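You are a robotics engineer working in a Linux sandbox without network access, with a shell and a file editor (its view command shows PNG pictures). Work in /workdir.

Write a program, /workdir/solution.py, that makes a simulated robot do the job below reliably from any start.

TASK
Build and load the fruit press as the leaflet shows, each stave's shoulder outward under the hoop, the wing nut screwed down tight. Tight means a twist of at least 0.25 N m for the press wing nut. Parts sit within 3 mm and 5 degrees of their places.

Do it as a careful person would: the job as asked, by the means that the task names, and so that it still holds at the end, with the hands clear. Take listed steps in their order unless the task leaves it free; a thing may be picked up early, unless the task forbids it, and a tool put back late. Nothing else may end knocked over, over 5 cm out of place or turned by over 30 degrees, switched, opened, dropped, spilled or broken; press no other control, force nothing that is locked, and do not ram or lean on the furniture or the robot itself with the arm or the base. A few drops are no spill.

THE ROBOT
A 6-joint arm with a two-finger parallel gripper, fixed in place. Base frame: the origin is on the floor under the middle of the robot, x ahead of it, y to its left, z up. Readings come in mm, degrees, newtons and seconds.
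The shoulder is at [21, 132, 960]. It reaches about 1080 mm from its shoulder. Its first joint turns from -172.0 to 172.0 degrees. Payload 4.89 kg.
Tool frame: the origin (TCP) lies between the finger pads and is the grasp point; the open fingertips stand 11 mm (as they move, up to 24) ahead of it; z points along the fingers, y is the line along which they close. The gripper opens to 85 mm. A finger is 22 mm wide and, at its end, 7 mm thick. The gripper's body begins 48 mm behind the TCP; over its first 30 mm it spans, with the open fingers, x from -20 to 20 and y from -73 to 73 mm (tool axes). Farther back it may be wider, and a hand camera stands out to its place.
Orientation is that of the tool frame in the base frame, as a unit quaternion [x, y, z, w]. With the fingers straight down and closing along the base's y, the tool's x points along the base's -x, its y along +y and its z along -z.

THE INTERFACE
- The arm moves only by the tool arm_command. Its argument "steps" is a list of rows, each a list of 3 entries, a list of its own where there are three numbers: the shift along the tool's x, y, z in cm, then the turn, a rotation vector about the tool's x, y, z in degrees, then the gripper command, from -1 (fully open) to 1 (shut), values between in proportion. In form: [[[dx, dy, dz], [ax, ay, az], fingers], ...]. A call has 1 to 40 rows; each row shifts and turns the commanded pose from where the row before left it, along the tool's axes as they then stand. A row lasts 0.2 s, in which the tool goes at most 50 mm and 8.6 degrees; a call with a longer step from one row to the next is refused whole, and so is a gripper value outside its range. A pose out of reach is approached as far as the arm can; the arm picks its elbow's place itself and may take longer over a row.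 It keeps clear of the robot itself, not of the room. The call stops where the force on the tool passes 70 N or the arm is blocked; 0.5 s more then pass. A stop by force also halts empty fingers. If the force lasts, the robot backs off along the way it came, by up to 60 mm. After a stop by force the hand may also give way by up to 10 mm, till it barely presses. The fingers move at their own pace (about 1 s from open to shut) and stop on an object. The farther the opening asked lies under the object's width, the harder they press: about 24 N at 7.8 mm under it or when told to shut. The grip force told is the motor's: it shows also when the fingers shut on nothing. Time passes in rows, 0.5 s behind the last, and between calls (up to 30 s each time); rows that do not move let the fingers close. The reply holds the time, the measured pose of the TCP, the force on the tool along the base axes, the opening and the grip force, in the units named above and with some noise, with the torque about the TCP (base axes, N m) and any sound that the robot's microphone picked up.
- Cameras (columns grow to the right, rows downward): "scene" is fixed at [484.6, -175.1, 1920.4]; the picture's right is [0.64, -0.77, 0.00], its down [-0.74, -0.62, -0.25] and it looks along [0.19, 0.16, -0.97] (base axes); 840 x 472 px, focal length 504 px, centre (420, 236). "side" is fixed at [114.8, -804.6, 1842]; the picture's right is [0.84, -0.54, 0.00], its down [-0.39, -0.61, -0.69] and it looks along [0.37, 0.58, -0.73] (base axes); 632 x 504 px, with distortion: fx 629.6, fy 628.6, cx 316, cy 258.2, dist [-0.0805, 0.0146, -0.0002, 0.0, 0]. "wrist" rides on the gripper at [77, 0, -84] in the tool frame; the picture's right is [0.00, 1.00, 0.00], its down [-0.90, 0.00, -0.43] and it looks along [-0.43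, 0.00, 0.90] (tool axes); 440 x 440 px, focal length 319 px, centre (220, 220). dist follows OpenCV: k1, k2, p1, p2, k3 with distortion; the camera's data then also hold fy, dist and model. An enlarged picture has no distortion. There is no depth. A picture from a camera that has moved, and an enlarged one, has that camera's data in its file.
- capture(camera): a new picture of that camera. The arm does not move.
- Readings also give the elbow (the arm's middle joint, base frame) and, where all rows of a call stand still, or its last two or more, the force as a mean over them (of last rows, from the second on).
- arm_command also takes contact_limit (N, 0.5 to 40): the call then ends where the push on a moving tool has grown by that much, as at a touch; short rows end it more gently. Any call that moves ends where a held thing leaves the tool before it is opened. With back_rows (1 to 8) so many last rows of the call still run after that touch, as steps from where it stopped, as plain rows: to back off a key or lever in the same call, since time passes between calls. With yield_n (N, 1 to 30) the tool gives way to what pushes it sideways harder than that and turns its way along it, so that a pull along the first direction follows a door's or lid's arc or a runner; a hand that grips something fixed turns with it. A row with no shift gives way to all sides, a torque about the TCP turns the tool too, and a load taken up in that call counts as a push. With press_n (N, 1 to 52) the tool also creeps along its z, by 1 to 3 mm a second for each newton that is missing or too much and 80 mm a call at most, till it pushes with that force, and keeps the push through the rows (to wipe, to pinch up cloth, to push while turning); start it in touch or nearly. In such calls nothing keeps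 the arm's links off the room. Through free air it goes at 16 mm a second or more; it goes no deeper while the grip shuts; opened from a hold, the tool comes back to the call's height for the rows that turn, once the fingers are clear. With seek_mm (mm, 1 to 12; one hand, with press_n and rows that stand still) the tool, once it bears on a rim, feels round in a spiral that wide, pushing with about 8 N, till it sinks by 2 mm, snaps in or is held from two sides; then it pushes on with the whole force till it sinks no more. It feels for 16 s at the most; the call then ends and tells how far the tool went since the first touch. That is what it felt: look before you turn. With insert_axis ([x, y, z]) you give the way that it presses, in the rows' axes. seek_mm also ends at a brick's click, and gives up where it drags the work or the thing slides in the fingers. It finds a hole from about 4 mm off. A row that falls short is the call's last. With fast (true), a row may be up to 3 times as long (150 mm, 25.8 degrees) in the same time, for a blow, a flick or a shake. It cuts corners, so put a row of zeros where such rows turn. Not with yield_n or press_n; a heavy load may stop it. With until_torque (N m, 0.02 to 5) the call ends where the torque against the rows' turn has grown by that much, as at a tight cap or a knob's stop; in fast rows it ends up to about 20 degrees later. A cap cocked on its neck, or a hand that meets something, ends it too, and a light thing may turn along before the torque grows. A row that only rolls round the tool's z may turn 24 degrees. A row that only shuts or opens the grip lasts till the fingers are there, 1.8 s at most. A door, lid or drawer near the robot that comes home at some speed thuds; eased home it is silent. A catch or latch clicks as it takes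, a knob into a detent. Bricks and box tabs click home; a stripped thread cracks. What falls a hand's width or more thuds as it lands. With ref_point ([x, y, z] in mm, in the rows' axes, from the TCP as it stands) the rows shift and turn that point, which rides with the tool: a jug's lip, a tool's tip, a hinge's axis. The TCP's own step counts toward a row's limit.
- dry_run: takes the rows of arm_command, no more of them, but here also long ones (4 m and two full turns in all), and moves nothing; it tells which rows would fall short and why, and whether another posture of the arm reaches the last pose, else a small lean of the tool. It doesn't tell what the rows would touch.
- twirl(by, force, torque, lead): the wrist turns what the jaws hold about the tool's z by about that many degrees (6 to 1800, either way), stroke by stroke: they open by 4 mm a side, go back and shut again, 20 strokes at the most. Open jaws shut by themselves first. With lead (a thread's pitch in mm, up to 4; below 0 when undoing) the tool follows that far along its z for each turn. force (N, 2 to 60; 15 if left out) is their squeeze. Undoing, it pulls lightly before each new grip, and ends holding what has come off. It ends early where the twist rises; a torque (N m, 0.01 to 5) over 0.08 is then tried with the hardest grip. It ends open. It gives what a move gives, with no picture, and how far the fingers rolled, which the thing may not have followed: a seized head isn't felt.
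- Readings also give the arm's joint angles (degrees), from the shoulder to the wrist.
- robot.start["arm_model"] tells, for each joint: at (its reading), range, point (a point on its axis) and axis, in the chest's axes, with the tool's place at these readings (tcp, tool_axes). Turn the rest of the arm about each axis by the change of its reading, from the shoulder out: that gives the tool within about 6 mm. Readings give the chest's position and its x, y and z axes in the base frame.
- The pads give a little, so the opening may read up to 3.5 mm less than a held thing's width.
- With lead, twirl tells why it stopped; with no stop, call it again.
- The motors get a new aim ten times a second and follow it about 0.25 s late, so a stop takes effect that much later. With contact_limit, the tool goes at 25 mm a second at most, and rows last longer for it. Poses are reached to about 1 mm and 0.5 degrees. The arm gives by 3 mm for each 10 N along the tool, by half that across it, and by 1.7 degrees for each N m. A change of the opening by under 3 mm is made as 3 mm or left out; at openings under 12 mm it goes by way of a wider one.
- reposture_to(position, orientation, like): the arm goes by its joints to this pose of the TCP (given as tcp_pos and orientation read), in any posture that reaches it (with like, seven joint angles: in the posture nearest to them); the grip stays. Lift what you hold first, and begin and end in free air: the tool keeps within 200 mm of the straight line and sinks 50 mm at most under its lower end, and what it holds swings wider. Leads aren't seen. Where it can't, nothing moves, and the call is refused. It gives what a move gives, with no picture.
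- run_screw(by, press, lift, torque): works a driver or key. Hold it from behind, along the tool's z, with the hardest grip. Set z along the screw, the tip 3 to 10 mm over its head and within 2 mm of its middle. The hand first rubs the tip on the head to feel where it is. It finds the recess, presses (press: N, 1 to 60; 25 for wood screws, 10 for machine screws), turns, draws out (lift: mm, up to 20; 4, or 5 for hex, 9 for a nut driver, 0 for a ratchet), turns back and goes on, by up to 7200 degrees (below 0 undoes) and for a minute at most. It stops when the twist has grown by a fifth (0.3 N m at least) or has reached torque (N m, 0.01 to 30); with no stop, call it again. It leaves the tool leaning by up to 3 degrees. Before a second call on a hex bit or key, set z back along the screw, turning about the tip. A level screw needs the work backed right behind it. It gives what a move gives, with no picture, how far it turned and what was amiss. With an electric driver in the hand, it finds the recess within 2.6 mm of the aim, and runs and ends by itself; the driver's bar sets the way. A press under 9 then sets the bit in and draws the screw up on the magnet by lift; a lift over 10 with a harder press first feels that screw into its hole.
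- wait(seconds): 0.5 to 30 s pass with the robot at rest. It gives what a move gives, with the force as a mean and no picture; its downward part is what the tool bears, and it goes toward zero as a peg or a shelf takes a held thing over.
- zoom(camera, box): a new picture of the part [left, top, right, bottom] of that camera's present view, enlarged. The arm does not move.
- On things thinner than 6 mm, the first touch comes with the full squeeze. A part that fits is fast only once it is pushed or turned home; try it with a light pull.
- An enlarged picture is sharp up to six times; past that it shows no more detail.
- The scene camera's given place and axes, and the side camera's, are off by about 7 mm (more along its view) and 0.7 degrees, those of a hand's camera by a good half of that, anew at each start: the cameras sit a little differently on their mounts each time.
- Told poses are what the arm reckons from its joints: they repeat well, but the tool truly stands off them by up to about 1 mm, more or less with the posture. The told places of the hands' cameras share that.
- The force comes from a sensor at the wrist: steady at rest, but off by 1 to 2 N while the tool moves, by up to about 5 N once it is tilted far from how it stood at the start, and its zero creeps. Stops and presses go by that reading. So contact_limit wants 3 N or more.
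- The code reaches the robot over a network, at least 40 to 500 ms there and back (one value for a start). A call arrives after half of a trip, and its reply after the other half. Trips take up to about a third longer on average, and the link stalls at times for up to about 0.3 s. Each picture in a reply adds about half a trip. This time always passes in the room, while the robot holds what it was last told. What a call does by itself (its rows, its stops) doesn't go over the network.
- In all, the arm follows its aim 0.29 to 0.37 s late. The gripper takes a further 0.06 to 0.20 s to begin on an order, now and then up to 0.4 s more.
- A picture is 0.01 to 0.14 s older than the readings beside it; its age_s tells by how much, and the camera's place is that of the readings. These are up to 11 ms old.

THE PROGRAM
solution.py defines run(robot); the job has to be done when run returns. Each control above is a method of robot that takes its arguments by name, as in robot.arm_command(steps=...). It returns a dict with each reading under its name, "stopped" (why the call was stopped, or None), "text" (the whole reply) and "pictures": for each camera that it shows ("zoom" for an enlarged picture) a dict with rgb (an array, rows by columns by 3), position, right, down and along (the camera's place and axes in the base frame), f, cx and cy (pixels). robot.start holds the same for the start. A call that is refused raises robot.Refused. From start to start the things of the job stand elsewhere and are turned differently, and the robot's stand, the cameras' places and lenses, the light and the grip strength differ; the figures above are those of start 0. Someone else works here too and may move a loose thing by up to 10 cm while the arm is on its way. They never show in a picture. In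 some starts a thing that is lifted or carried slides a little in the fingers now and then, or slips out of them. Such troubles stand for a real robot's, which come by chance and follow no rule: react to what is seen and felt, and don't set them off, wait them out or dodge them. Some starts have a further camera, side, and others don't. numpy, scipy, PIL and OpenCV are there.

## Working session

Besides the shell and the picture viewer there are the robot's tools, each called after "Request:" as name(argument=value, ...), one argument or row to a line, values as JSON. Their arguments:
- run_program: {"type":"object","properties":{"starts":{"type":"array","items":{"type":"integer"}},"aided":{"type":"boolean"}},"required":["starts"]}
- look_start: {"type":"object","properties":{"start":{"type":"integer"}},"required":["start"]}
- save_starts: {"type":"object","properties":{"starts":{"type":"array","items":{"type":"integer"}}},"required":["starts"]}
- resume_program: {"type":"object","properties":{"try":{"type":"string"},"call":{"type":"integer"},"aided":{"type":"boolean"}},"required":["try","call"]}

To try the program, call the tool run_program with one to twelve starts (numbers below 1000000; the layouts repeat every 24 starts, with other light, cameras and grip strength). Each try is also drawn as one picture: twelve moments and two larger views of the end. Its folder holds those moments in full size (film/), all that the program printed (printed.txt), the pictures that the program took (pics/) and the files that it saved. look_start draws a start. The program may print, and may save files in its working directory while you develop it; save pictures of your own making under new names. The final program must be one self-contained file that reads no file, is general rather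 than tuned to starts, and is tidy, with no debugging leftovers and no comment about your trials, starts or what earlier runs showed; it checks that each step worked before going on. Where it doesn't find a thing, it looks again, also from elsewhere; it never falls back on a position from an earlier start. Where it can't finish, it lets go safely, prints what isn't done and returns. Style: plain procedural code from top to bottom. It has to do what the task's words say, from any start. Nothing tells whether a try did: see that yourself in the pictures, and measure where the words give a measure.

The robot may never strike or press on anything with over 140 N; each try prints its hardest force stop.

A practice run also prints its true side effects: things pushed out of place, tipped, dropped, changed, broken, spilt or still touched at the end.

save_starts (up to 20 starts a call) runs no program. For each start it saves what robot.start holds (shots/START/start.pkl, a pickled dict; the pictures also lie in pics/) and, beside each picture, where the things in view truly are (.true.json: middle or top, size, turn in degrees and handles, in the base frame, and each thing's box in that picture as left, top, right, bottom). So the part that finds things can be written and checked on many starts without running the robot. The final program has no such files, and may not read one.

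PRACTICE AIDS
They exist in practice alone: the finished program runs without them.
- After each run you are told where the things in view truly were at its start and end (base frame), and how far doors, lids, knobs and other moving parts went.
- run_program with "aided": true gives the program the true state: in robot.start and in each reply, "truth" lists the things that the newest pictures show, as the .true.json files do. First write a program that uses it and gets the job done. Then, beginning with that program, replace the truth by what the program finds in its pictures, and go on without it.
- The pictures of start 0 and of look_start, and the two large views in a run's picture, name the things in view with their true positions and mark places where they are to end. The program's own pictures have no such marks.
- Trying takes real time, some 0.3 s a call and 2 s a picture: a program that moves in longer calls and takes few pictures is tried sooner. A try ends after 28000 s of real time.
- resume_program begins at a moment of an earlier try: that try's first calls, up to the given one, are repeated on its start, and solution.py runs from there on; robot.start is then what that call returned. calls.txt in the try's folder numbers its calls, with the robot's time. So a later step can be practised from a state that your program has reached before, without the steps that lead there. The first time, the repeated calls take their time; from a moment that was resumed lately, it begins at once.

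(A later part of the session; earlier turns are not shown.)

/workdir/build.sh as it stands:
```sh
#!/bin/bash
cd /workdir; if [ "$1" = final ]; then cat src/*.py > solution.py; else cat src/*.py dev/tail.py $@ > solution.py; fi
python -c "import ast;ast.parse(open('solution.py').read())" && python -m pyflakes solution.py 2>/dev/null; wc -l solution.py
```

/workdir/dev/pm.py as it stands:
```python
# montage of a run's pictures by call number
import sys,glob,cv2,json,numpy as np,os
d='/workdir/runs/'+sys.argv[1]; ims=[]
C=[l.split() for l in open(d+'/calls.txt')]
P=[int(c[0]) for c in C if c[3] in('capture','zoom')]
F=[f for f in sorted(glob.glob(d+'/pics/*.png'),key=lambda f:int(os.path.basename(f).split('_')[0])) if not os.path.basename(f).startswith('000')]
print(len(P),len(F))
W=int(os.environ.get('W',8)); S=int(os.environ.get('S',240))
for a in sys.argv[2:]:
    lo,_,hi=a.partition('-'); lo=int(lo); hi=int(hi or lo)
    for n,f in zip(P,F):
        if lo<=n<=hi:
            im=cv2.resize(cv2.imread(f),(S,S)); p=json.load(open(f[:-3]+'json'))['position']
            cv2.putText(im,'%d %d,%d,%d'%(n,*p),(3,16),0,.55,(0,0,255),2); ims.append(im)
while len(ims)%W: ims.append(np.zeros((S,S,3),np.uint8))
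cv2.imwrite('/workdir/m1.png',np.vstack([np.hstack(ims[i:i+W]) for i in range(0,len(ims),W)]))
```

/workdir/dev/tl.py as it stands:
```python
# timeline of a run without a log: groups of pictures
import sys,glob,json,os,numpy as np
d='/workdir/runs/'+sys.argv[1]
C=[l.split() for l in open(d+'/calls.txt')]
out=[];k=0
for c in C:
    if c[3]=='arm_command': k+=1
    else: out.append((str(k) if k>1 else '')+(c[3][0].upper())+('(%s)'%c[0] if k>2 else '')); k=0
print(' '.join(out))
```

```bash
cd /workdir; cp dev/final_080.py solution.py; for r in runs/083_*; do echo "== $r"; sed -n '/SKEW/,$p' $r/log.txt | grep -E "SKEW|TAKE|CHECK|make_way|held|!!|STEP|OLD" | cut -c1-215; done
```

```text
== runs/083_start150
#134 t300 SKEW
#142 t316   CHECK False board [ 0.6 -8.6 -1.4][11.9  0.5  0. ] s0.82 f0.95 v1.9 
#142 t316   old True board [ 0.3 -0.2 -0.9][-0.7  0.1  0.3] s0.82 f0.96 v1.9 OLD
#150 t335 make_way 2s board [818.4 -20.4 843.3][101.7  -0.    0. ] s0.75 f0.96 v3.7 True
#157 t356 TAKE True board [818.3 -19.8 843.3][102.   -0.1   0. ] s0.75 f0.96 v3.7 grip [ -2.1 -31.   23.6][-90.   0. 180.] w40 o49 c13.3 -> [674.7 212.9 739.4][135.   0.   0.] w 40.0
#160 t380   borne True bo 0.92 f0.89 v0.66 held
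#160 t380   held bo [0. 0. 0.][ 0.  0. -0.] w 40.0 err [0.4 0.2 0.7] 0 0 
#174 t407 TAKE True board [674.5 211.6 739.4][136.7   0.   -0. ] s0.95 f0.96 v2.0 grip [ -0.7 -24.9  25.8][ 90. -15. 180.] w43 o65 c7.4 -> 0 w 43.5
#177 t420   borne True bo 0.92 f0.88 v0.81 held
#177 t420   held bo [-0. -0. -0.][0. 0. 0.] w 43.5 err [ 0.4 -0.4  0.3] 0 0 
#177 t420 SKEW
#185 t435   CHECK False board [ 0.  -9.7 -0.8][-10.8   0.1  -0.2] s0.83 f0.96 v1.9 
#185 t435   CHECK False board [ 2.7 -1.2 -0.4][-3.6  0.1 -0. ] s0.81 f0.96 v1.9 OLD
#200 t474 TAKE True board [809.1 -85.8 843.3][-93.8   0.    0. ] s0.78 f0.96 v3.8 grip [ -2.1 -34.   23.2][ 90. -15. 180.] w40 o49 c9.5 -> 1 w 40.5
#209 t492   CHECK True board [ 0.2  0.9 -0.6][1.4 0.3 0.3] s0.83 f0.96 v1.9 
#217 t511 make_way 1s board [819.6 -21.  843.3][79.5 -0.   0. ] s0.74 f0.96 v3.8 True
#223 t525 TAKE True board [819.6 -21.2 843.3][79.4  0.   0. ] s0.74 f0.96 v3.8 grip [-2.1 34.  26.7][ 90.  15. 180.] w40 o54 c16.6 -> [674.8 213.  739.4][90.  0.  0.] w 40.5
#226 t543   borne True bo 0.93 f0.85 v0.76 held
#226 t543   held bo [ 0. -0.  0.][0. 0. 0.] w 40.5 err [ 0.8 -0.6  0.5] 0 0 
#240 t569 TAKE True board [674.7 212.2 739.4][88.6 -0.1 -0. ] s0.92 f0.96 v2.0 grip [ -0.7 -24.9  25.8][ 90. -15. 180.] w43 o65 c7.4 -> 0 w 43.5
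#243 t582   borne True bo 0.91 f0.84 v0.80 held
#243 t582   held bo [-0. -0.  0.][0. 0. 0.] w 43.2 err [ 1.2 -0.5  1.3] 0 0 
#251 t597   CHECK True board [-0.6 -0.5 -1.1][-0.   0.6  0.3] s0.80 f0.96 v1.9 
#251 t597   old True board [ 1.2  1.1 -1. ][0.3 0.4 0. ] s0.81 f0.95 v1.9 OLD
#251 t597 STEP the boards True
#255 t607 make_way 1s wing nut [ 875.  -174.3  739.3][10.2  0.  -0. ] s0.86 f0.98 v1.9 True
#261 t618 TAKE True wing nut [ 875.  -174.3  739.3][10.2 -0.   0.1] s0.86 f0.98 v1.9 grip [ 2.7 -1.6 33.7][ 150.  -15. -180.] w36 o50 c12.4 -> [674.8 212.8 739.4][0. 0. 0.] w 36.0
#264 t626   borne True wi 0.93 f0.93 v0.60 held
#264 t626   held wi [-0.  0.  0.][-0.  0. -0.] w 36.0 err 
== runs/083_start158
#154 t402 SKEW
#162 t421   CHECK False board [ 1.1  9.1 -0.9][-11.2  -0.4   0.2] s0.83 f0.97 v1.9 
#162 t421   old True board [-0.2 -0.3 -0.6][-0.1  0.7  0.7] s0.78 f0.97 v1.9 OLD
#170 t442 make_way 2s board [ 669.3 -282.4  843.9][-101.1   -0.    -0. ] s0.73 f0.98 v3.7 True
#176 t459 TAKE True board [ 669.2 -282.9  843.9][-101.     0.1   -0. ] s0.73 f0.98 v3.7 grip [-0.7 22.  23.2][ -90.    0. -180.] w43 o49 c10.6 -> [585.2 279.9 740. ][0. 0. 0.] w 43.2
#180 t499   borne True bo 0.96 f0.85 v0.79 held
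#180 t499   held bo [ 0. -0.  0.][-0.  0.  0.] w 43.2 err [-0.3  0.6  0.3] 0 0 
#194 t529 TAKE True board [585.3 280.3 740. ][-1.  0.  0.] s0.95 f0.97 v2.0 grip [-0.7 24.9 25.8][-90. -15. 180.] w43 o65 c8.9 -> 1 w 43.2
#198 t546   borne True bo 0.95 f0.81 v0.81 held
#198 t546   held bo [ 0. -0. -0.][-0.  0.  0.] w 43.2 err [-0.9  0.7  0.2] 0 0 
#198 t546 SKEW
#206 t564   CHECK False board [ 0.9  9.  -0.9][11.  -0.2  0.5] s0.87 f0.96 v1.9 
#206 t564   old True board [ 2.2  0.2 -0.5][2.8 0.4 0.6] s0.73 f0.97 v1.8 OLD
#214 t585 make_way 2s board [ 669.1 -282.3  843.9][-79.2  -0.   -0. ] s0.73 f0.98 v3.8 True
#220 t601 TAKE True board [ 669.1 -282.1  843.9][-78.9  -0.2  -0. ] s0.73 f0.98 v3.8 grip [ -2.1 -34.   26.7][ -90.   15. -180.] w40 o54 c16.6 -> [585.1 280.  740. ][45.  0.  0.] w 40.4
#224 t639   borne True bo 0.94 f0.89 v0.75 held
#224 t639   held bo [-0.  0.  0.][-0.  0. -0.] w 40.4 err [ 0.7  1.6 -0.2] 0 0 
#238 t672 TAKE True board [584.8 279.9 740. ][46.2  0.2  0. ] s0.95 f0.97 v2.0 grip [-0.7 24.9 25.8][ 90.  15. 180.] w43 o65 c9.0 -> 1 w 43.6
#242 t692   borne True bo 0.83 f0.82 v0.78 held
#242 t692   held bo [-0.  0.  0.][-0.  0.  0.] w 43.6 err [-1.5  0.7 -0.2] 0 0 
#250 t710   CHECK True board [-0.1  0.6 -0.9][-0.   0.2 -0.1] s0.85 f0.97 v1.9 
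#250 t710   old True board [ 2.1  0.2 -0.5][2.9 0.5 0.5] s0.74 f0.96 v1.8 OLD
#250 t710 STEP the boards True
== runs/083_start164
#187 t433 SKEW
#195 t448   CHECK False board [ 0.9  8.6 -1.3][-10.7   0.4  -0.4] s0.83 f0.97 v1.9 
#195 t448   old True board [ 0.5  0.6 -1.2][ 0.1  0.  -0. ] s0.81 f0.96 v1.9 OLD
#203 t468 make_way 1s board [718.5 -31.7 843.8][-100.7   -0.    -0. ] s0.74 f0.97 v3.8 True
#209 t482 TAKE True board [718.5 -31.2 843.8][-100.7    0.2   -0. ] s0.74 f0.97 v3.8 grip [-0.7 22.  23.2][-90.   0. 180.] w43 o49 c12.6 -> [ 734.5 -304.9  739.9][-135.    0.    0.] w 43.2
#212 t504   borne True bo 0.94 f0.82 v0.79 held
#212 t504   held bo [-0.  0.  0.][-0.  0. -0.] w 43.2 err [-0.3 -0.   0.8] 0 0 
#226 t531 TAKE True board [ 734.  -304.4  739.9][-135.     0.1   -0. ] s0.95 f0.97 v2.0 grip [-0.7 24.9 25.8][ -90.  -15. -180.] w43 o65 c7.4 -> 1 w 43.2
#229 t545   borne True bo 0.91 f0.77 v0.83 held
#229 t545   held bo [-0.  0.  0.][ 0.  0. -0.] w 42.8 err [-1.2 -2.5 -0.2] 2 0 
#229 t545 SKEW
#237 t561   CHECK False board [ 1.4  5.7 -1.1][ 8.4 -0.1  0. ] s0.81 f0.96 v1.9 
#237 t561   old True board [ 2.2  1.1 -1.1][ 1.5  0.2 -0.2] s0.75 f0.97 v1.9 OLD
#245 t580 make_way 2s board [715.4 -32.3 843.8][-81.9  -0.    0. ] s0.66 f0.96 v3.8 True
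#251 t596 TAKE True board [715.5 -32.8 843.8][-81.9   0.1   0. ] s0.66 f0.96 v3.8 grip [ -2.1 -34.   26.7][ -90.   15. -180.] w40 o49 c19.5 -> [ 734.5 -304.9  739.9][-135.    0.    0.] w 40.8
#254 t613   borne True bo 0.95 f0.89 v0.77 held
#254 t613   held bo [-0.  0. -0.][ 0.  0. -0.] w 40.8 err [-0.9  0.2  0.3] 0 0 
#268 t639 TAKE True board [ 735.4 -305.4  739.9][-134.1   -0.1    0. ] s0.95 f0.97 v2.0 grip [-0.7 24.9 25.8][ -90.  -15. -180.] w43 o65 c7.4 -> 1 w 43.2
#271 t654   borne True bo 0.91 f0.72 v0.80 held
#271 t654   held bo [ 0.  0. -0.][-0.  0. -0.] w 43.2 err [-0.3  0.5  0.3] 0 0 
#279 t669   CHECK True board [ 0.6 -0.2 -0.9][-0.1  0.1  0.2] s0.83 f0.96 v1.9 
#279 t669   old True board [ 2.1  1.3 -0.8][ 1.4  0.3 -0. ] s0.77 f0.96 v1.9 OLD
#279 t669 STEP the boards True
== runs/083_start173
#144 t362 SKEW
#152 t380   CHECK False board [ 1.1  8.5 -1.2][-11.4  -0.1   0.3] s0.86 f0.96 v1.9 
#152 t380   old True board [ 0.1  0.  -0.8][-0.4  0.6  0.2] s0.82 f0.94 v1.9 OLD
#160 t401 make_way 2s board [ 668.6 -131.8  843.6][-101.2   -0.    -0. ] s0.64 f0.96 v3.8 True
#166 t419 TAKE True board [ 668.7 -131.4  843.6][-101.3    0.4   -0. ] s0.64 f0.96 v3.8 grip [-0.7 22.  23.2][-90.   0. 180.] w43 o49 c13.0 -> [514.7 475.4 739.7][0. 0. 0.] w 43.3
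#169 t428   borne True bo 0.96 f0.78 v0.78 held
#169 t428   held bo [ 0.  0. -0.][0. 0. 0.] w 43.3 err [ 0.5 -0.5  1.1] 0 0 
#183 t463 TAKE True board [515.3 474.7 739.7][-0.2 -0.1  0. ] s0.93 f0.96 v2.0 grip [-0.7 24.9 25.8][ 90.  15. 180.] w43 o65 c9.1 -> 1 w 43.3
#189 t503   borne True bo 0.88 f0.79 v0.78 held
#189 t503   held bo [ 0.  0. -0.][0. 0. 0.] w 43.3 err [ 0.7 -0.4  0.3] 0 0 
#189 t503 SKEW
#197 t522   CHECK False board [ 1.1  8.3 -1.2][10.3  0.1  0.3] s0.84 f0.96 v1.9 
#197 t522   old True board [ 2.   0.4 -1. ][1.8 0.7 0.2] s0.76 f0.95 v1.9 OLD
#205 t544 make_way 2s board [ 668.  -131.7  843.6][-80.  -0.  -0.] s0.68 f0.96 v3.8 True
#211 t561 TAKE True board [ 668.  -131.8  843.6][-80.   -0.2  -0. ] s0.68 f0.96 v3.8 grip [ -2.1 -34.   26.7][ -90.   15. -180.] w40 o54 c18.9 -> [514.7 475.4 739.7][0. 0. 0.] w 40.3
#215 t614   borne True bo 0.89 f0.88 v0.75 held
#215 t614   held bo [ 0.  0. -0.][-0.  0. -0.] w 39.7 err [-0.8  1.5  0.4] 0 1 
#229 t649 TAKE True board [512.7 478.2 739.7][ 5.3 -0.1  0. ] s0.90 f0.96 v2.0 grip [-0.7 24.9 25.8][ 90.  15. 180.] w43 o65 c9.1 -> 1 w 43.3
#235 t688   borne True bo 0.86 f0.71 v0.78 held
#235 t688   held bo [ 0. -0.  0.][-0.  0.  0.] w 43.3 err [ 1.  -0.1  0.3] 0 0 
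#243 t708   CHECK True board [-0.3 -0.9 -0.8][-0.5  0.3 -0.1] s0.84 f0.96 v1.9 
#243 t708   old True board [ 2.2  0.5 -0.7][1.7 0.6 0.3] s0.77 f0.94 v1.9 OLD
#243 t708 STEP the boards True
```

```bash
cd /workdir; ./build.sh final; diff solution.py dev/final_080.py; cp solution.py dev/final_084.py; cp -r src dev/src_bak12
```

```text
2143 solution.py
987d986
<     + [grip_at((-2.1, side * 31, 15.5), 40.4, cost=7, lean=30) for side in (-1, 1)]
```

Request:
run_program(
  starts=[194,195,196,199,202,203],
  aided=false,
)

```text
start 194: the program ran to its end; ended at 1645 s after 663 calls; force stops 0; side effects: none; picture: runs/084_start194/film.png
truly, at the start (base frame, mm): oak stave middle [695.0, 253.0, 792.0], turned -61.0 degrees; oak stave middle [646.0, 65.0, 792.0], turned -177.0 degrees; oak stave middle [940.0, 337.0, 792.0], turned -91.0 degrees; oak stave middle [877.0, 52.0, 792.0], turned -171.0 degrees; oak stave middle [805.0, 442.0, 792.0], turned -174.0 degrees; oak stave middle [628.0, 252.0, 792.0], turned -71.0 degrees; oak stave middle [941.0, 289.0, 792.0], turned 137.0 degrees; oak stave middle [906.0, -63.0, 792.0], turned 171.0 degrees; oak stave middle [845.0, 127.0, 792.0], turned 162.0 degrees; oak stave middle [864.0, 420.0, 792.0], turned -105.0 degrees; pulp bundle middle [593.0, 2.0, 771.0], turned -98.0 degrees; half-moon board middle [629.0, 349.0, 747.0], turned -93.0 degrees; pulp bundle middle [665.0, 183.0, 771.0], turned 93.0 degrees; half-moon board middle [649.0, 500.0, 747.0], turned 153.0 degrees; press block middle [774.0, -178.0, 751.0], turned 145.0 degrees; press block middle [580.0, -398.0, 751.0], turned 59.0 degrees
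truly, at the end (base frame, mm): oak stave middle [723.0, -52.0, 835.0], turned -126.0 degrees; oak stave middle [821.0, 19.0, 834.0], turned 18.0 degrees; oak stave middle [723.0, 52.0, 834.0], turned 126.0 degrees; oak stave middle [798.0, 52.0, 834.0], turned 54.0 degrees; oak stave middle [699.0, -19.0, 834.0], turned -162.0 degrees; oak stave middle [760.0, -64.0, 835.0], turned -90.0 degrees; oak stave middle [760.0, 64.0, 835.0], turned 90.0 degrees; oak stave middle [797.0, -52.0, 834.0], turned -54.0 degrees; oak stave middle [821.0, -19.0, 834.0], turned -18.0 degrees; oak stave middle [700.0, 20.0, 834.0], turned 162.0 degrees; pulp bundle middle [760.0, -30.0, 813.0], turned -90.0 degrees; half-moon board middle [760.0, -31.0, 851.0], turned -90.0 degrees; pulp bundle middle [761.0, 29.0, 813.0], turned 90.0 degrees; half-moon board middle [760.0, 31.0, 851.0], turned 90.0 degrees; press block middle [782.0, -1.0, 869.0], turned 91.0 degrees; press block middle [761.0, -22.0, 891.0], turned -180.0 degrees
The press is built and loaded, and its nut is tight.

start 195: the program ran to its end; ended at 1685 s after 612 calls; force stops 0; side effects: none; picture: runs/084_start195/film.png
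truly, at the start (base frame, mm): oak stave middle [804.0, 394.0, 792.0], turned -142.0 degrees; oak stave middle [757.0, -61.0, 792.0], turned 126.0 degrees; oak stave middle [483.0, 59.0, 792.0], turned 162.0 degrees; oak stave middle [816.0, 307.0, 792.0], turned 6.0 degrees; oak stave middle [650.0, 360.0, 792.0], turned 171.0 degrees; oak stave middle [488.0, 414.0, 792.0], turned 70.0 degrees; oak stave middle [614.0, 431.0, 792.0], turned -122.0 degrees; oak stave middle [530.0, 25.0, 792.0], turned 116.0 degrees; oak stave middle [710.0, 127.0, 792.0], turned 45.0 degrees; oak stave middle [773.0, 121.0, 792.0], turned 10.0 degrees; pulp bundle middle [569.0, -141.0, 771.0], turned -173.0 degrees; half-moon board middle [587.0, 313.0, 747.0], turned 15.0 degrees; pulp bundle middle [661.0, 564.0, 771.0], turned 119.0 degrees; half-moon board middle [896.0, 440.0, 747.0], turned 76.0 degrees; press block middle [744.0, -118.0, 751.0], turned -18.0 degrees; press block middle [602.0, -474.0, 751.0], turned -23.0 degrees
truly, at the end (base frame, mm): oak stave middle [599.0, -20.0, 834.0], turned -162.0 degrees; oak stave middle [721.0, -20.0, 834.0], turned -18.0 degrees; oak stave middle [599.0, 20.0, 834.0], turned 162.0 degrees; oak stave middle [622.0, 51.0, 835.0], turned 126.0 degrees; oak stave middle [660.0, 64.0, 835.0], turned 90.0 degrees; oak stave middle [660.0, -65.0, 835.0], turned -90.0 degrees; oak stave middle [622.0, -52.0, 834.0], turned -126.0 degrees; oak stave middle [698.0, -52.0, 834.0], turned -54.0 degrees; oak stave middle [721.0, 19.0, 834.0], turned 18.0 degrees; oak stave middle [698.0, 52.0, 835.0], turned 54.0 degrees; pulp bundle middle [661.0, -30.0, 813.0], turned -90.0 degrees; half-moon board middle [660.0, 31.0, 851.0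], turned 90.0 degrees; pulp bundle middle [661.0, 29.0, 813.0], turned 90.0 degrees; half-moon board middle [662.0, -31.0, 851.0], turned -90.0 degrees; press block middle [682.0, -1.0, 869.0], turned -90.0 degrees; press block middle [661.0, 21.0, 891.0], turned 0.0 degrees
The press is built and loaded, and its nut is tight.

start 196: the program ran to its end; ended at 1468 s after 536 calls; force stops 0; side effects: none; picture: runs/084_start196/film.png
truly, at the start (base frame, mm): oak stave middle [799.0, 11.0, 792.0], turned 29.0 degrees; oak stave middle [961.0, 121.0, 792.0], turned 108.0 degrees; oak stave middle [659.0, -11.0, 792.0], turned -17.0 degrees; oak stave middle [648.0, -109.0, 792.0], turned 31.0 degrees; oak stave middle [1020.0, 294.0, 792.0], turned -47.0 degrees; oak stave middle [690.0, 363.0, 792.0], turned 150.0 degrees; oak stave middle [621.0, 347.0, 792.0], turned -144.0 degrees; oak stave middle [703.0, -8.0, 792.0], turned 37.0 degrees; oak stave middle [785.0, 188.0, 792.0], turned 8.0 degrees; oak stave middle [759.0, 61.0, 792.0], turned 109.0 degrees; pulp bundle middle [917.0, 10.0, 771.0], turned 71.0 degrees; half-moon board middle [695.0, 204.0, 747.0], turned -77.0 degrees; pulp bundle middle [673.0, 127.0, 771.0], turned 94.0 degrees; half-moon board middle [738.0, 300.0, 747.0], turned -89.0 degrees; press block middle [632.0, -468.0, 751.0], turned -77.0 degrees; press block middle [994.0, -304.0, 751.0], turned 26.0 degrees
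truly, at the end (base frame, mm): oak stave middle [847.0, -48.0, 834.0], turned 54.0 degrees; oak stave middle [772.0, -48.0, 834.0], turned 126.0 degrees; oak stave middle [847.0, -152.0, 835.0], turned -54.0 degrees; oak stave middle [871.0, -120.0, 834.0], turned -18.0 degrees; oak stave middle [810.0, -164.0, 834.0], turned -90.0 degrees; oak stave middle [749.0, -119.0, 835.0], turned -162.0 degrees; oak stave middle [772.0, -152.0, 834.0], turned -126.0 degrees; oak stave middle [871.0, -80.0, 835.0], turned 18.0 degrees; oak stave middle [749.0, -80.0, 835.0], turned 162.0 degrees; oak stave middle [810.0, -36.0, 834.0], turned 90.0 degrees; pulp bundle middle [811.0, -70.0, 813.0], turned 90.0 degrees; half-moon board middle [812.0, -131.0, 851.0], turned -90.0 degrees; pulp bundle middle [811.0, -129.0, 813.0], turned -91.0 degrees; half-moon board middle [810.0, -68.0, 851.0], turned 89.0 degrees; press block middle [811.0, -121.0, 891.0], turned 0.0 degrees; press block middle [831.0, -101.0, 869.0], turned 90.0 degrees
The press is built and loaded, and its nut is tight.

start 199: the program ran to its end; ended at 1424 s after 550 calls; force stops 0; side effects: none; picture: runs/084_start199/film.png
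truly, at the start (base frame, mm): oak stave middle [915.0, 236.0, 792.0], turned 91.0 degrees; oak stave middle [810.0, 60.0, 792.0], turned -82.0 degrees; oak stave middle [535.0, 244.0, 792.0], turned -13.0 degrees; oak stave middle [857.0, 37.0, 792.0], turned -170.0 degrees; oak stave middle [812.0, -97.0, 792.0], turned -64.0 degrees; oak stave middle [638.0, 119.0, 792.0], turned 31.0 degrees; oak stave middle [978.0, 269.0, 792.0], turned -32.0 degrees; oak stave middle [877.0, 122.0, 792.0], turned 51.0 degrees; oak stave middle [930.0, 385.0, 792.0], turned -152.0 degrees; oak stave middle [849.0, -20.0, 792.0], turned 32.0 degrees; pulp bundle middle [561.0, -57.0, 771.0], turned 162.0 degrees; half-moon board middle [606.0, 354.0, 747.0], turned 92.0 degrees; pulp bundle middle [619.0, 277.0, 771.0], turned 74.0 degrees; half-moon board middle [729.0, 475.0, 747.0], turned 17.0 degrees; press block middle [880.0, -423.0, 751.0], turned -40.0 degrees; press block middle [660.0, -523.0, 751.0], turned 98.0 degrees
truly, at the end (base frame, mm): oak stave middle [672.0, -101.0, 834.0], turned -126.0 degrees; oak stave middle [771.0, -30.0, 834.0], turned 18.0 degrees; oak stave middle [673.0, 2.0, 834.0], turned 126.0 degrees; oak stave middle [748.0, 2.0, 834.0], turned 54.0 degrees; oak stave middle [748.0, -102.0, 834.0], turned -54.0 degrees; oak stave middle [710.0, -114.0, 834.0], turned -90.0 degrees; oak stave middle [649.0, -30.0, 834.0], turned 162.0 degrees; oak stave middle [710.0, 15.0, 835.0], turned 90.0 degrees; oak stave middle [649.0, -70.0, 834.0], turned -162.0 degrees; oak stave middle [771.0, -70.0, 834.0], turned -18.0 degrees; pulp bundle middle [710.0, -80.0, 813.0], turned -90.0 degrees; half-moon board middle [710.0, -19.0, 851.0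], turned 90.0 degrees; pulp bundle middle [711.0, -20.0, 813.0], turned 90.0 degrees; half-moon board middle [709.0, -81.0, 851.0], turned -90.0 degrees; press block middle [731.0, -49.0, 869.0], turned -90.0 degrees; press block middle [710.0, -70.0, 891.0], turned 180.0 degrees
The press is built and loaded, and its nut is tight.

start 202: the program ran to its end; ended at 1395 s after 548 calls; force stops 0; side effects: none; picture: runs/084_start202/film.png
truly, at the start (base frame, mm): oak stave middle [846.0, 494.0, 792.0], turned 25.0 degrees; oak stave middle [893.0, 431.0, 792.0], turned -163.0 degrees; oak stave middle [801.0, 211.0, 792.0], turned -21.0 degrees; oak stave middle [792.0, 495.0, 792.0], turned 99.0 degrees; oak stave middle [769.0, 148.0, 792.0], turned -13.0 degrees; oak stave middle [770.0, 450.0, 792.0], turned -153.0 degrees; oak stave middle [789.0, 390.0, 792.0], turned 57.0 degrees; oak stave middle [789.0, 279.0, 792.0], turned 107.0 degrees; oak stave middle [1004.0, 394.0, 792.0], turned 157.0 degrees; oak stave middle [962.0, 296.0, 792.0], turned -178.0 degrees; pulp bundle middle [669.0, 28.0, 771.0], turned -2.0 degrees; half-moon board middle [701.0, 339.0, 747.0], turned 81.0 degrees; pulp bundle middle [713.0, 226.0, 771.0], turned 12.0 degrees; half-moon board middle [666.0, 464.0, 747.0], turned 120.0 degrees; press block middle [752.0, -179.0, 751.0], turned 99.0 degrees; press block middle [941.0, -93.0, 751.0], turned 177.0 degrees
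truly, at the end (base frame, mm): oak stave middle [810.0, -64.0, 835.0], turned -90.0 degrees; oak stave middle [772.0, -52.0, 834.0], turned -125.0 degrees; oak stave middle [848.0, 51.0, 834.0], turned 54.0 degrees; oak stave middle [848.0, -52.0, 834.0], turned -54.0 degrees; oak stave middle [810.0, 64.0, 834.0], turned 90.0 degrees; oak stave middle [773.0, 52.0, 834.0], turned 126.0 degrees; oak stave middle [871.0, -20.0, 835.0], turned -18.0 degrees; oak stave middle [871.0, 20.0, 834.0], turned 18.0 degrees; oak stave middle [749.0, -20.0, 834.0], turned -162.0 degrees; oak stave middle [749.0, 19.0, 834.0], turned 162.0 degrees; pulp bundle middle [810.0, -30.0, 813.0], turned -90.0 degrees; half-moon board middle [809.0, 30.0, 851.0], turned 90.0 degrees; pulp bundle middle [810.0, 30.0, 813.0], turned 90.0 degrees; half-moon board middle [810.0, -32.0, 851.0], turned -90.0 degrees; press block middle [789.0, -1.0, 869.0], turned 90.0 degrees; press block middle [811.0, 21.0, 891.0], turned -180.0 degrees
The press is built and loaded, and its nut is tight.

start 203: the program ran to its end; ended at 1576 s after 594 calls; force stops 0; side effects: none; picture: runs/084_start203/film.png
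truly, at the start (base frame, mm): oak stave middle [822.0, 157.0, 792.0], turned 35.0 degrees; oak stave middle [580.0, 243.0, 792.0], turned -22.0 degrees; oak stave middle [883.0, 60.0, 792.0], turned 121.0 degrees; oak stave middle [960.0, 394.0, 792.0], turned -173.0 degrees; oak stave middle [625.0, -120.0, 792.0], turned 88.0 degrees; oak stave middle [660.0, 478.0, 792.0], turned 115.0 degrees; oak stave middle [947.0, 89.0, 792.0], turned -52.0 degrees; oak stave middle [729.0, 488.0, 792.0], turned -30.0 degrees; oak stave middle [731.0, 373.0, 792.0], turned -23.0 degrees; oak stave middle [751.0, 136.0, 792.0], turned -122.0 degrees; pulp bundle middle [617.0, 81.0, 771.0], turned -123.0 degrees; half-moon board middle [690.0, 305.0, 747.0], turned -81.0 degrees; pulp bundle middle [678.0, 207.0, 771.0], turned -117.0 degrees; half-moon board middle [645.0, 377.0, 747.0], turned -92.0 degrees; press block middle [944.0, -32.0, 751.0], turned -148.0 degrees; press block middle [637.0, -376.0, 751.0], turned 108.0 degrees
truly, at the end (base frame, mm): oak stave middle [798.0, 51.0, 834.0], turned 54.0 degrees; oak stave middle [700.0, -20.0, 834.0], turned -162.0 degrees; oak stave middle [760.0, 64.0, 834.0], turned 90.0 degrees; oak stave middle [798.0, -52.0, 835.0], turned -54.0 degrees; oak stave middle [699.0, 20.0, 834.0], turned 162.0 degrees; oak stave middle [760.0, -64.0, 835.0], turned -90.0 degrees; oak stave middle [821.0, 19.0, 834.0], turned 18.0 degrees; oak stave middle [723.0, -52.0, 834.0], turned -126.0 degrees; oak stave middle [821.0, -20.0, 834.0], turned -18.0 degrees; oak stave middle [723.0, 52.0, 835.0], turned 126.0 degrees; pulp bundle middle [759.0, -30.0, 813.0], turned -91.0 degrees; half-moon board middle [761.0, -31.0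, 851.0], turned -90.0 degrees; pulp bundle middle [762.0, 30.0, 813.0], turned 90.0 degrees; half-moon board middle [760.0, 31.0, 851.0], turned 91.0 degrees; press block middle [781.0, 0.0, 869.0], turned -90.0 degrees; press block middle [739.0, 0.0, 869.0], turned 91.0 degrees
The press is built and loaded, and its nut is tight.
```

```bash
cd /workdir; cmp solution.py dev/final_084.py && echo SAME; ls runs | tail -8; for r in runs/084_*; do echo "== $r"; python dev/tl.py $(basename $r) | cut -c60-; done
```

```text
SAME
083_start164
083_start173
084_start194
084_start195
084_start196
084_start199
084_start202
084_start203
== runs/084_start194
 3Z(61) 5Z(67) Z C C C 3C(79) 2Z 5Z(88) Z C C C 3C(100) 3Z(104) 5Z(110) Z C C C 3C(122) 2Z 5Z(131) Z C C C 3C(143) 2Z 5C(152) C C 3C(160) 2Z 5C(169) C C 3C(177) 5C(183) C C Z Z Z Z C C C 3C(205) 2Z 5C(214) C C 3C(222) 3Z(226) 5C(232) C C 3C(240) 5C(246) C C C C C C C C C 3C(268) 2Z 5C(277) C C 3C(285) 2Z 5C(294) C C 3C(302) 2Z 5C(311) C C 3C(319) 2Z 5C(328) C C 3C(336) 3Z(340) 5C(346) C C C 7C(360) C C C C C C 2C 3C(379) 3Z(383) 5C(389) C C C 2C 3C(402) 2Z 5C(411) C C 3C(419) 3Z(423) 5Z(429) Z Z Z C C C 3C(445) 2Z 6Z(455) Z C C C 3C(467) 2Z 5Z(476) Z C C C 3C(488) 2Z 5Z(497) Z C C C 3C(509) 3Z(513) 5Z(519) Z 2C C C C C 3C(536) 3Z(540) 5Z(546) Z Z Z Z Z C 3C(562) 6Z(569) Z C C C 3C(581) 2Z
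== runs/084_start195
 2Z 5Z(66) Z C C C 3C(78) 3Z(82) 5Z(88) Z C C C 3C(100) 2Z 5Z(109) Z C C C 3C(121) 2Z 5C(130) C C 3C(138) 5Z(144) 5Z(150) Z C C C 3C(162) 2Z 5C(171) C C 3C(179) 2Z 5C(188) C C 3C(196) 2Z 5C(205) C C 3C(213) 2Z 5C(222) C C 3C(230) 2Z 5C(239) C C 3C(247) 2Z 5C(256) C C 3C(264) 2Z 5C(273) C C 3C(281) 3Z(285) 5C(291) C C 3C(299) 5C(305) C C Z Z Z Z 2C C C C C C C 3C(336) 3Z(340) 5C(346) C C C C 3C(358) 2Z 5C(367) C C 3C(375) 2Z 6Z(385) Z Z Z C C C 3C(401) 3Z(405) 6Z(412) Z C C C 3C(424) 2Z 5Z(433) Z C C C 3C(445) 5C(451) C C C C C 3C(465) 2Z 5Z(474) Z C C C 3C(486) 2Z 5Z(495) Z C C C 3C(507) 3Z(511) 5Z(517) Z C C C 3C(529) 2Z
== runs/084_start196
 2Z 5Z(66) Z C C C 3C(78) 3Z(82) 5Z(88) Z C C C 3C(100) 2Z 5Z(109) Z C C C 3C(121) 2Z 5Z(130) Z C C C 3C(142) 2Z 5C(151) C C 3C(159) 2Z 5C(168) C C 3C(176) 2Z 5C(185) C C 3C(193) 2Z 5C(202) C C 3C(210) 2Z 5C(219) C C 3C(227) 2Z 5C(236) C C 3C(244) 2Z 5C(253) C C 3C(261) 3Z(265) 5C(271) C C 3C(279) 2Z 5C(288) C C 3C(296) 3Z(300) 5Z(306) Z Z Z C C C 3C(322) 2Z 6Z(332) Z C C C C C 3C(348) 2Z 5Z(357) Z C C C 3C(369) 2Z 5Z(378) Z C C C C C 3C(394) 3Z(398) 5Z(404) Z C C C 6C(419) C C C C 3C(431) 2Z 5Z(440) Z C C C 3C(452) 2Z
== runs/084_start199
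 3Z(61) 5Z(67) Z C C C 3C(79) 2Z 5Z(88) Z C C C 3C(100) 2Z 5Z(109) Z C C C 3C(121) 3Z(125) 5Z(131) Z C C C 3C(143) 2Z 5C(152) C C 3C(160) 2Z 5C(169) C C 3C(177) 2Z 5C(186) C C 3C(194) 3Z(198) 5C(204) C C 3C(212) 2Z 5C(221) C C 3C(229) 2Z 5C(238) C C 3C(246) 3Z(250) 5C(256) C C 3C(264) 2Z 5C(273) C C 3C(281) 2Z 5C(290) C C 3C(298) 2Z 5C(307) C C 3C(315) 2Z 6Z(325) Z Z Z C C C 6C(344) C C C C C 3C(358) 2Z 6Z(368) Z C C C 3C(380) 2Z 5Z(389) Z C C C 3C(401) 2Z 5Z(410) Z C C C 3C(422) 3Z(426) 5Z(432) Z C C C 3C(444) 3Z(448) 5Z(454) Z C C C 3C(466) 2Z
== runs/084_start202
 2Z 5Z(66) Z C C C 3C(78) 2Z 5Z(87) Z C C C 3C(99) 2Z 5Z(108) Z C C C 3C(120) 3Z(124) 5Z(130) Z C C C 3C(142) 2Z 5C(151) C C 3C(159) 2Z 5C(168) C C 3C(176) 2Z 5C(185) C C 3C(193) 2Z 5C(202) C C 3C(210) 2Z 5C(219) C C 3C(227) 3Z(231) 5C(237) C C C C 3C(249) 2Z 5C(258) C C 3C(266) 3Z(270) 5C(276) C C C C 3C(288) 2Z 5C(297) C C 3C(305) 2Z 5C(314) C C 3C(322) 2Z 5C(331) C C 3C(339) 3Z(343) 5Z(349) Z Z Z C C C 3C(365) 2Z 6Z(375) Z C C C C C 3C(391) 2Z 5Z(400) Z C C C 3C(412) 2Z 5Z(421) Z C C C 3C(433) 3Z(437) 5Z(443) Z C C C 3C(455) 2Z 5Z(464) Z C C C 3C(476) 2Z
== runs/084_start203
 2Z 5Z(66) Z C C C 6C(81) C C C C 3C(93) 2Z 5Z(102) Z C C C 3C(114) 2Z 5Z(123) Z C C C 3C(135) 2Z 5Z(144) Z C C C 3C(156) 2Z 5C(165) C C 3C(173) 2Z 5C(182) C C 3C(190) 2Z 5C(199) C C 3C(207) 2Z 5C(216) C C 3C(224) 2Z 5C(233) C C 3C(241) 2Z 5C(250) C C 3C(258) 2Z 5C(267) C C 3C(275) 3Z(279) 3Z(283) 3Z(287) 3Z(291) 3Z(295) 3Z(299) 3Z(303) 3Z(307) 5Z(313) Z Z Z C C C 3C(329) 2Z 5C(338) C C 3C(346) 3Z(350) 5C(356) C C 3C(364) 3Z(368) 5Z(374) Z Z Z C C C 3C(390) 2Z 6Z(400) Z C C C 3C(412) 2Z 5Z(421) Z C C C C C 3C(437) 5C(443) C C C C C 3C(457) 2Z 5Z(466) Z C C C 3C(478) 3Z(482) 5Z(488) Z C C C 3C(500) 2Z 5Z(509) Z C C C 3C(521) 2Z
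```

Request:
run_program(
  starts=[205,207,208,209,210,214],
  aided=false,
)

```text
start 205: the program ran to its end; ended at 1329 s after 514 calls; force stops 0; side effects: none; picture: runs/085_start205/film.png
truly, at the start (base frame, mm): oak stave middle [817.0, 291.0, 792.0], turned 15.0 degrees; oak stave middle [626.0, 423.0, 792.0], turned -109.0 degrees; oak stave middle [827.0, -102.0, 792.0], turned -122.0 degrees; oak stave middle [785.0, -2.0, 792.0], turned 117.0 degrees; oak stave middle [839.0, -14.0, 792.0], turned -173.0 degrees; oak stave middle [821.0, 68.0, 792.0], turned -172.0 degrees; oak stave middle [847.0, 214.0, 792.0], turned 115.0 degrees; oak stave middle [482.0, 296.0, 792.0], turned 8.0 degrees; oak stave middle [693.0, 359.0, 792.0], turned 74.0 degrees; oak stave middle [723.0, 26.0, 792.0], turned 69.0 degrees; pulp bundle middle [474.0, 180.0, 771.0], turned -174.0 degrees; half-moon board middle [590.0, 205.0, 747.0], turned -70.0 degrees; pulp bundle middle [588.0, 43.0, 771.0], turned -140.0 degrees; half-moon board middle [565.0, 314.0, 747.0], turned -80.0 degrees; press block middle [716.0, -261.0, 751.0], turned -90.0 degrees; press block middle [522.0, -445.0, 751.0], turned -98.0 degrees
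truly, at the end (base frame, mm): oak stave middle [698.0, -152.0, 834.0], turned -54.0 degrees; oak stave middle [622.0, -151.0, 835.0], turned -126.0 degrees; oak stave middle [721.0, -81.0, 834.0], turned 18.0 degrees; oak stave middle [660.0, -36.0, 834.0], turned 90.0 degrees; oak stave middle [622.0, -48.0, 834.0], turned 126.0 degrees; oak stave middle [599.0, -80.0, 834.0], turned 162.0 degrees; oak stave middle [721.0, -120.0, 835.0], turned -18.0 degrees; oak stave middle [600.0, -120.0, 834.0], turned -162.0 degrees; oak stave middle [660.0, -164.0, 834.0], turned -90.0 degrees; oak stave middle [697.0, -48.0, 835.0], turned 54.0 degrees; pulp bundle middle [659.0, -130.0, 813.0], turned -91.0 degrees; half-moon board middle [660.0, -131.0, 851.0], turned -90.0 degrees; pulp bundle middle [660.0, -71.0, 813.0], turned 91.0 degrees; half-moon board middle [660.0, -69.0, 851.0], turned 90.0 degrees; press block middle [682.0, -102.0, 869.0], turned -90.0 degrees; press block middle [661.0, -121.0, 891.0], turned 0.0 degrees
The press is built and loaded, and its nut is tight.

start 207: the program ran to its end; ended at 1480 s after 570 calls; force stops 0; side effects: none; picture: runs/085_start207/film.png
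truly, at the start (base frame, mm): oak stave middle [856.0, 77.0, 792.0], turned 98.0 degrees; oak stave middle [658.0, 91.0, 792.0], turned -111.0 degrees; oak stave middle [806.0, 247.0, 792.0], turned -35.0 degrees; oak stave middle [1006.0, -16.0, 792.0], turned -26.0 degrees; oak stave middle [640.0, 279.0, 792.0], turned -158.0 degrees; oak stave middle [812.0, 397.0, 792.0], turned 28.0 degrees; oak stave middle [660.0, 418.0, 792.0], turned 147.0 degrees; oak stave middle [797.0, 196.0, 792.0], turned 84.0 degrees; oak stave middle [726.0, 429.0, 792.0], turned -151.0 degrees; oak stave middle [945.0, -87.0, 792.0], turned -121.0 degrees; pulp bundle middle [754.0, 123.0, 771.0], turned -96.0 degrees; half-moon board middle [723.0, 271.0, 747.0], turned -90.0 degrees; pulp bundle middle [715.0, 193.0, 771.0], turned -95.0 degrees; half-moon board middle [728.0, 340.0, 747.0], turned -83.0 degrees; press block middle [738.0, -421.0, 751.0], turned 123.0 degrees; press block middle [794.0, -226.0, 751.0], turned -173.0 degrees
truly, at the end (base frame, mm): oak stave middle [810.0, 14.0, 835.0], turned 90.0 degrees; oak stave middle [773.0, 2.0, 834.0], turned 126.0 degrees; oak stave middle [848.0, -102.0, 834.0], turned -54.0 degrees; oak stave middle [871.0, -31.0, 834.0], turned 18.0 degrees; oak stave middle [749.0, -30.0, 834.0], turned 162.0 degrees; oak stave middle [810.0, -114.0, 835.0], turned -90.0 degrees; oak stave middle [773.0, -102.0, 835.0], turned -126.0 degrees; oak stave middle [871.0, -69.0, 834.0], turned -18.0 degrees; oak stave middle [750.0, -70.0, 834.0], turned -162.0 degrees; oak stave middle [848.0, 2.0, 834.0], turned 54.0 degrees; pulp bundle middle [811.0, -21.0, 813.0], turned 90.0 degrees; half-moon board middle [810.0, -80.0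, 851.0], turned -91.0 degrees; pulp bundle middle [811.0, -80.0, 813.0], turned -90.0 degrees; half-moon board middle [811.0, -19.0, 851.0], turned 90.0 degrees; press block middle [831.0, -50.0, 869.0], turned 90.0 degrees; press block middle [790.0, -50.0, 869.0], turned -91.0 degrees
The press is built and loaded, and its nut is tight.

start 208: the program ran to its end; ended at 1559 s after 561 calls; force stops 0; side effects: none; picture: runs/085_start208/film.png
truly, at the start (base frame, mm): oak stave middle [871.0, 213.0, 792.0], turned -116.0 degrees; oak stave middle [884.0, -16.0, 792.0], turned -3.0 degrees; oak stave middle [683.0, 85.0, 792.0], turned -41.0 degrees; oak stave middle [737.0, 58.0, 792.0], turned -163.0 degrees; oak stave middle [873.0, 125.0, 792.0], turned 107.0 degrees; oak stave middle [614.0, 218.0, 792.0], turned 52.0 degrees; oak stave middle [879.0, 355.0, 792.0], turned -55.0 degrees; oak stave middle [579.0, 287.0, 792.0], turned -104.0 degrees; oak stave middle [748.0, -198.0, 792.0], turned -167.0 degrees; oak stave middle [543.0, 395.0, 792.0], turned 52.0 degrees; pulp bundle middle [571.0, -170.0, 771.0], turned 176.0 degrees; half-moon board middle [588.0, 50.0, 747.0], turned 164.0 degrees; pulp bundle middle [671.0, 314.0, 771.0], turned -174.0 degrees; half-moon board middle [628.0, 433.0, 747.0], turned 178.0 degrees; press block middle [862.0, -144.0, 751.0], turned 61.0 degrees; press block middle [659.0, -264.0, 751.0], turned 13.0 degrees
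truly, at the end (base frame, mm): oak stave middle [649.0, -30.0, 834.0], turned 162.0 degrees; oak stave middle [770.0, -30.0, 835.0], turned 18.0 degrees; oak stave middle [747.0, 2.0, 834.0], turned 54.0 degrees; oak stave middle [710.0, 14.0, 835.0], turned 90.0 degrees; oak stave middle [771.0, -70.0, 834.0], turned -18.0 degrees; oak stave middle [747.0, -102.0, 834.0], turned -54.0 degrees; oak stave middle [710.0, -114.0, 834.0], turned -90.0 degrees; oak stave middle [649.0, -70.0, 834.0], turned -162.0 degrees; oak stave middle [672.0, 2.0, 834.0], turned 126.0 degrees; oak stave middle [672.0, -102.0, 834.0], turned -126.0 degrees; pulp bundle middle [710.0, -79.0, 813.0], turned -90.0 degrees; half-moon board middle [709.0, -19.0, 851.0], turned 90.0 degrees; pulp bundle middle [711.0, -20.0, 813.0], turned 89.0 degrees; half-moon board middle [709.0, -81.0, 851.0], turned -90.0 degrees; press block middle [731.0, -51.0, 869.0], turned 90.0 degrees; press block middle [688.0, -49.0, 869.0], turned 90.0 degrees
The press is built and loaded, and its nut is tight.

start 209: the program ran to its end; ended at 1476 s after 501 calls; force stops 0; side effects: none; picture: runs/085_start209/film.png
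truly, at the start (base frame, mm): oak stave middle [756.0, 340.0, 792.0], turned 97.0 degrees; oak stave middle [543.0, 2.0, 792.0], turned 117.0 degrees; oak stave middle [877.0, 114.0, 792.0], turned -145.0 degrees; oak stave middle [595.0, -39.0, 792.0], turned 56.0 degrees; oak stave middle [871.0, -136.0, 792.0], turned -131.0 degrees; oak stave middle [877.0, -61.0, 792.0], turned -154.0 degrees; oak stave middle [936.0, 197.0, 792.0], turned -102.0 degrees; oak stave middle [579.0, 52.0, 792.0], turned 13.0 degrees; oak stave middle [772.0, 298.0, 792.0], turned 34.0 degrees; oak stave middle [806.0, -23.0, 792.0], turned 102.0 degrees; pulp bundle middle [658.0, 39.0, 771.0], turned -79.0 degrees; half-moon board middle [607.0, 176.0, 747.0], turned -107.0 degrees; pulp bundle middle [573.0, -118.0, 771.0], turned 133.0 degrees; half-moon board middle [641.0, 360.0, 747.0], turned 22.0 degrees; press block middle [562.0, -396.0, 751.0], turned -3.0 degrees; press block middle [613.0, -469.0, 751.0], turned 177.0 degrees
truly, at the end (base frame, mm): oak stave middle [710.0, -214.0, 834.0], turned -90.0 degrees; oak stave middle [649.0, -130.0, 834.0], turned 162.0 degrees; oak stave middle [649.0, -169.0, 834.0], turned -162.0 degrees; oak stave middle [748.0, -98.0, 834.0], turned 54.0 degrees; oak stave middle [771.0, -130.0, 834.0], turned 18.0 degrees; oak stave middle [672.0, -98.0, 834.0], turned 126.0 degrees; oak stave middle [672.0, -201.0, 834.0], turned -126.0 degrees; oak stave middle [771.0, -170.0, 834.0], turned -18.0 degrees; oak stave middle [748.0, -202.0, 835.0], turned -54.0 degrees; oak stave middle [710.0, -85.0, 835.0], turned 90.0 degrees; pulp bundle middle [710.0, -180.0, 813.0], turned -90.0 degrees; half-moon board middle [710.0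, -181.0, 851.0], turned -90.0 degrees; pulp bundle middle [709.0, -120.0, 813.0], turned 90.0 degrees; half-moon board middle [711.0, -119.0, 851.0], turned 89.0 degrees; press block middle [689.0, -149.0, 869.0], turned 90.0 degrees; press block middle [730.0, -150.0, 869.0], turned -90.0 degrees
The press is built and loaded, and its nut is tight.

start 210: the program ran to its end; ended at 746 s after 338 calls; force stops 0; side effects: fp pulp0 on the floor; picture: runs/085_start210/film.png
truly, at the start (base frame, mm): oak stave middle [1001.0, 179.0, 792.0], turned 28.0 degrees; oak stave middle [939.0, 79.0, 792.0], turned -97.0 degrees; oak stave middle [831.0, -114.0, 792.0], turned -127.0 degrees; oak stave middle [874.0, 118.0, 792.0], turned 125.0 degrees; oak stave middle [624.0, 57.0, 792.0], turned 40.0 degrees; oak stave middle [738.0, 144.0, 792.0], turned 142.0 degrees; oak stave middle [951.0, 442.0, 792.0], turned 35.0 degrees; oak stave middle [720.0, 544.0, 792.0], turned -80.0 degrees; oak stave middle [964.0, 325.0, 792.0], turned 123.0 degrees; oak stave middle [928.0, 18.0, 792.0], turned 19.0 degrees; pulp bundle middle [628.0, 365.0, 771.0], turned 177.0 degrees; half-moon board middle [743.0, 301.0, 747.0], turned -97.0 degrees; pulp bundle middle [686.0, 112.0, 771.0], turned 2.0 degrees; half-moon board middle [737.0, 434.0, 747.0], turned -111.0 degrees; press block middle [816.0, -190.0, 751.0], turned -33.0 degrees; press block middle [808.0, -340.0, 751.0], turned 72.0 degrees
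truly, at the end (base frame, mm): oak stave middle [1001.0, 179.0, 792.0], turned 28.0 degrees; oak stave middle [939.0, 79.0, 792.0], turned -97.0 degrees; oak stave middle [831.0, -114.0, 792.0], turned -127.0 degrees; oak stave middle [874.0, 118.0, 792.0], turned 125.0 degrees; oak stave middle [624.0, 57.0, 792.0], turned 40.0 degrees; oak stave middle [738.0, 144.0, 792.0], turned 142.0 degrees; oak stave middle [951.0, 442.0, 792.0], turned 35.0 degrees; oak stave middle [720.0, 544.0, 792.0], turned -80.0 degrees; oak stave middle [964.0, 325.0, 792.0], turned 123.0 degrees; oak stave middle [928.0, 18.0, 792.0], turned 19.0 degrees; pulp bundle middle [198.0, 652.0, 20.0], turned 164.0 degrees; half-moon board middle [743.0, 301.0, 747.0], turned -97.0 degrees; pulp bundle middle [810.0, -30.0, 813.0], turned -90.0 degrees; half-moon board middle [737.0, 434.0, 747.0], turned -111.0 degrees; press block middle [816.0, -190.0, 751.0], turned -33.0 degrees; press block middle [808.0, -340.0, 751.0], turned 72.0 degrees
Not done: the pulp bundles, the boards, the staves, the hoop, the lower blocks, the upper blocks, the wing nut, tightening the nut.

start 214: the program ran to its end; ended at 1691 s after 671 calls; force stops 0; side effects: none; picture: runs/085_start214/film.png
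truly, at the start (base frame, mm): oak stave middle [850.0, 18.0, 792.0], turned -125.0 degrees; oak stave middle [975.0, 319.0, 792.0], turned 6.0 degrees; oak stave middle [661.0, -18.0, 792.0], turned -98.0 degrees; oak stave middle [946.0, 34.0, 792.0], turned -170.0 degrees; oak stave middle [803.0, 27.0, 792.0], turned -18.0 degrees; oak stave middle [802.0, 357.0, 792.0], turned -71.0 degrees; oak stave middle [983.0, 142.0, 792.0], turned 151.0 degrees; oak stave middle [1007.0, -157.0, 747.0], turned 128.0 degrees; oak stave middle [624.0, 42.0, 792.0], turned -81.0 degrees; oak stave middle [972.0, -89.0, 755.0], turned 77.0 degrees; pulp bundle middle [721.0, 59.0, 771.0], turned 97.0 degrees; half-moon board middle [704.0, 145.0, 747.0], turned -99.0 degrees; pulp bundle middle [889.0, 430.0, 771.0], turned 140.0 degrees; half-moon board middle [680.0, 233.0, 747.0], turned -114.0 degrees; press block middle [742.0, -359.0, 751.0], turned -26.0 degrees; press block middle [797.0, -242.0, 751.0], turned 62.0 degrees
truly, at the end (base frame, mm): oak stave middle [810.0, -36.0, 835.0], turned 90.0 degrees; oak stave middle [848.0, -152.0, 835.0], turned -52.0 degrees; oak stave middle [773.0, -49.0, 835.0], turned 126.0 degrees; oak stave middle [750.0, -80.0, 834.0], turned 162.0 degrees; oak stave middle [847.0, -48.0, 834.0], turned 54.0 degrees; oak stave middle [773.0, -152.0, 834.0], turned -126.0 degrees; oak stave middle [871.0, -80.0, 834.0], turned 18.0 degrees; oak stave middle [810.0, -164.0, 835.0], turned -90.0 degrees; oak stave middle [749.0, -120.0, 834.0], turned -162.0 degrees; oak stave middle [871.0, -119.0, 834.0], turned -18.0 degrees; pulp bundle middle [810.0, -71.0, 813.0], turned 90.0 degrees; half-moon board middle [810.0, -132.0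, 851.0], turned -90.0 degrees; pulp bundle middle [809.0, -130.0, 813.0], turned -91.0 degrees; half-moon board middle [810.0, -69.0, 851.0], turned 91.0 degrees; press block middle [810.0, -121.0, 891.0], turned 0.0 degrees; press block middle [789.0, -101.0, 869.0], turned 90.0 degrees
The press is built and loaded, and its nut is tight.
```

```bash
cd /workdir; S=230 W=7 python dev/pm.py 084_start203 267-392 437-447; cp m1.png m_203.png
```

```text
175 175
```

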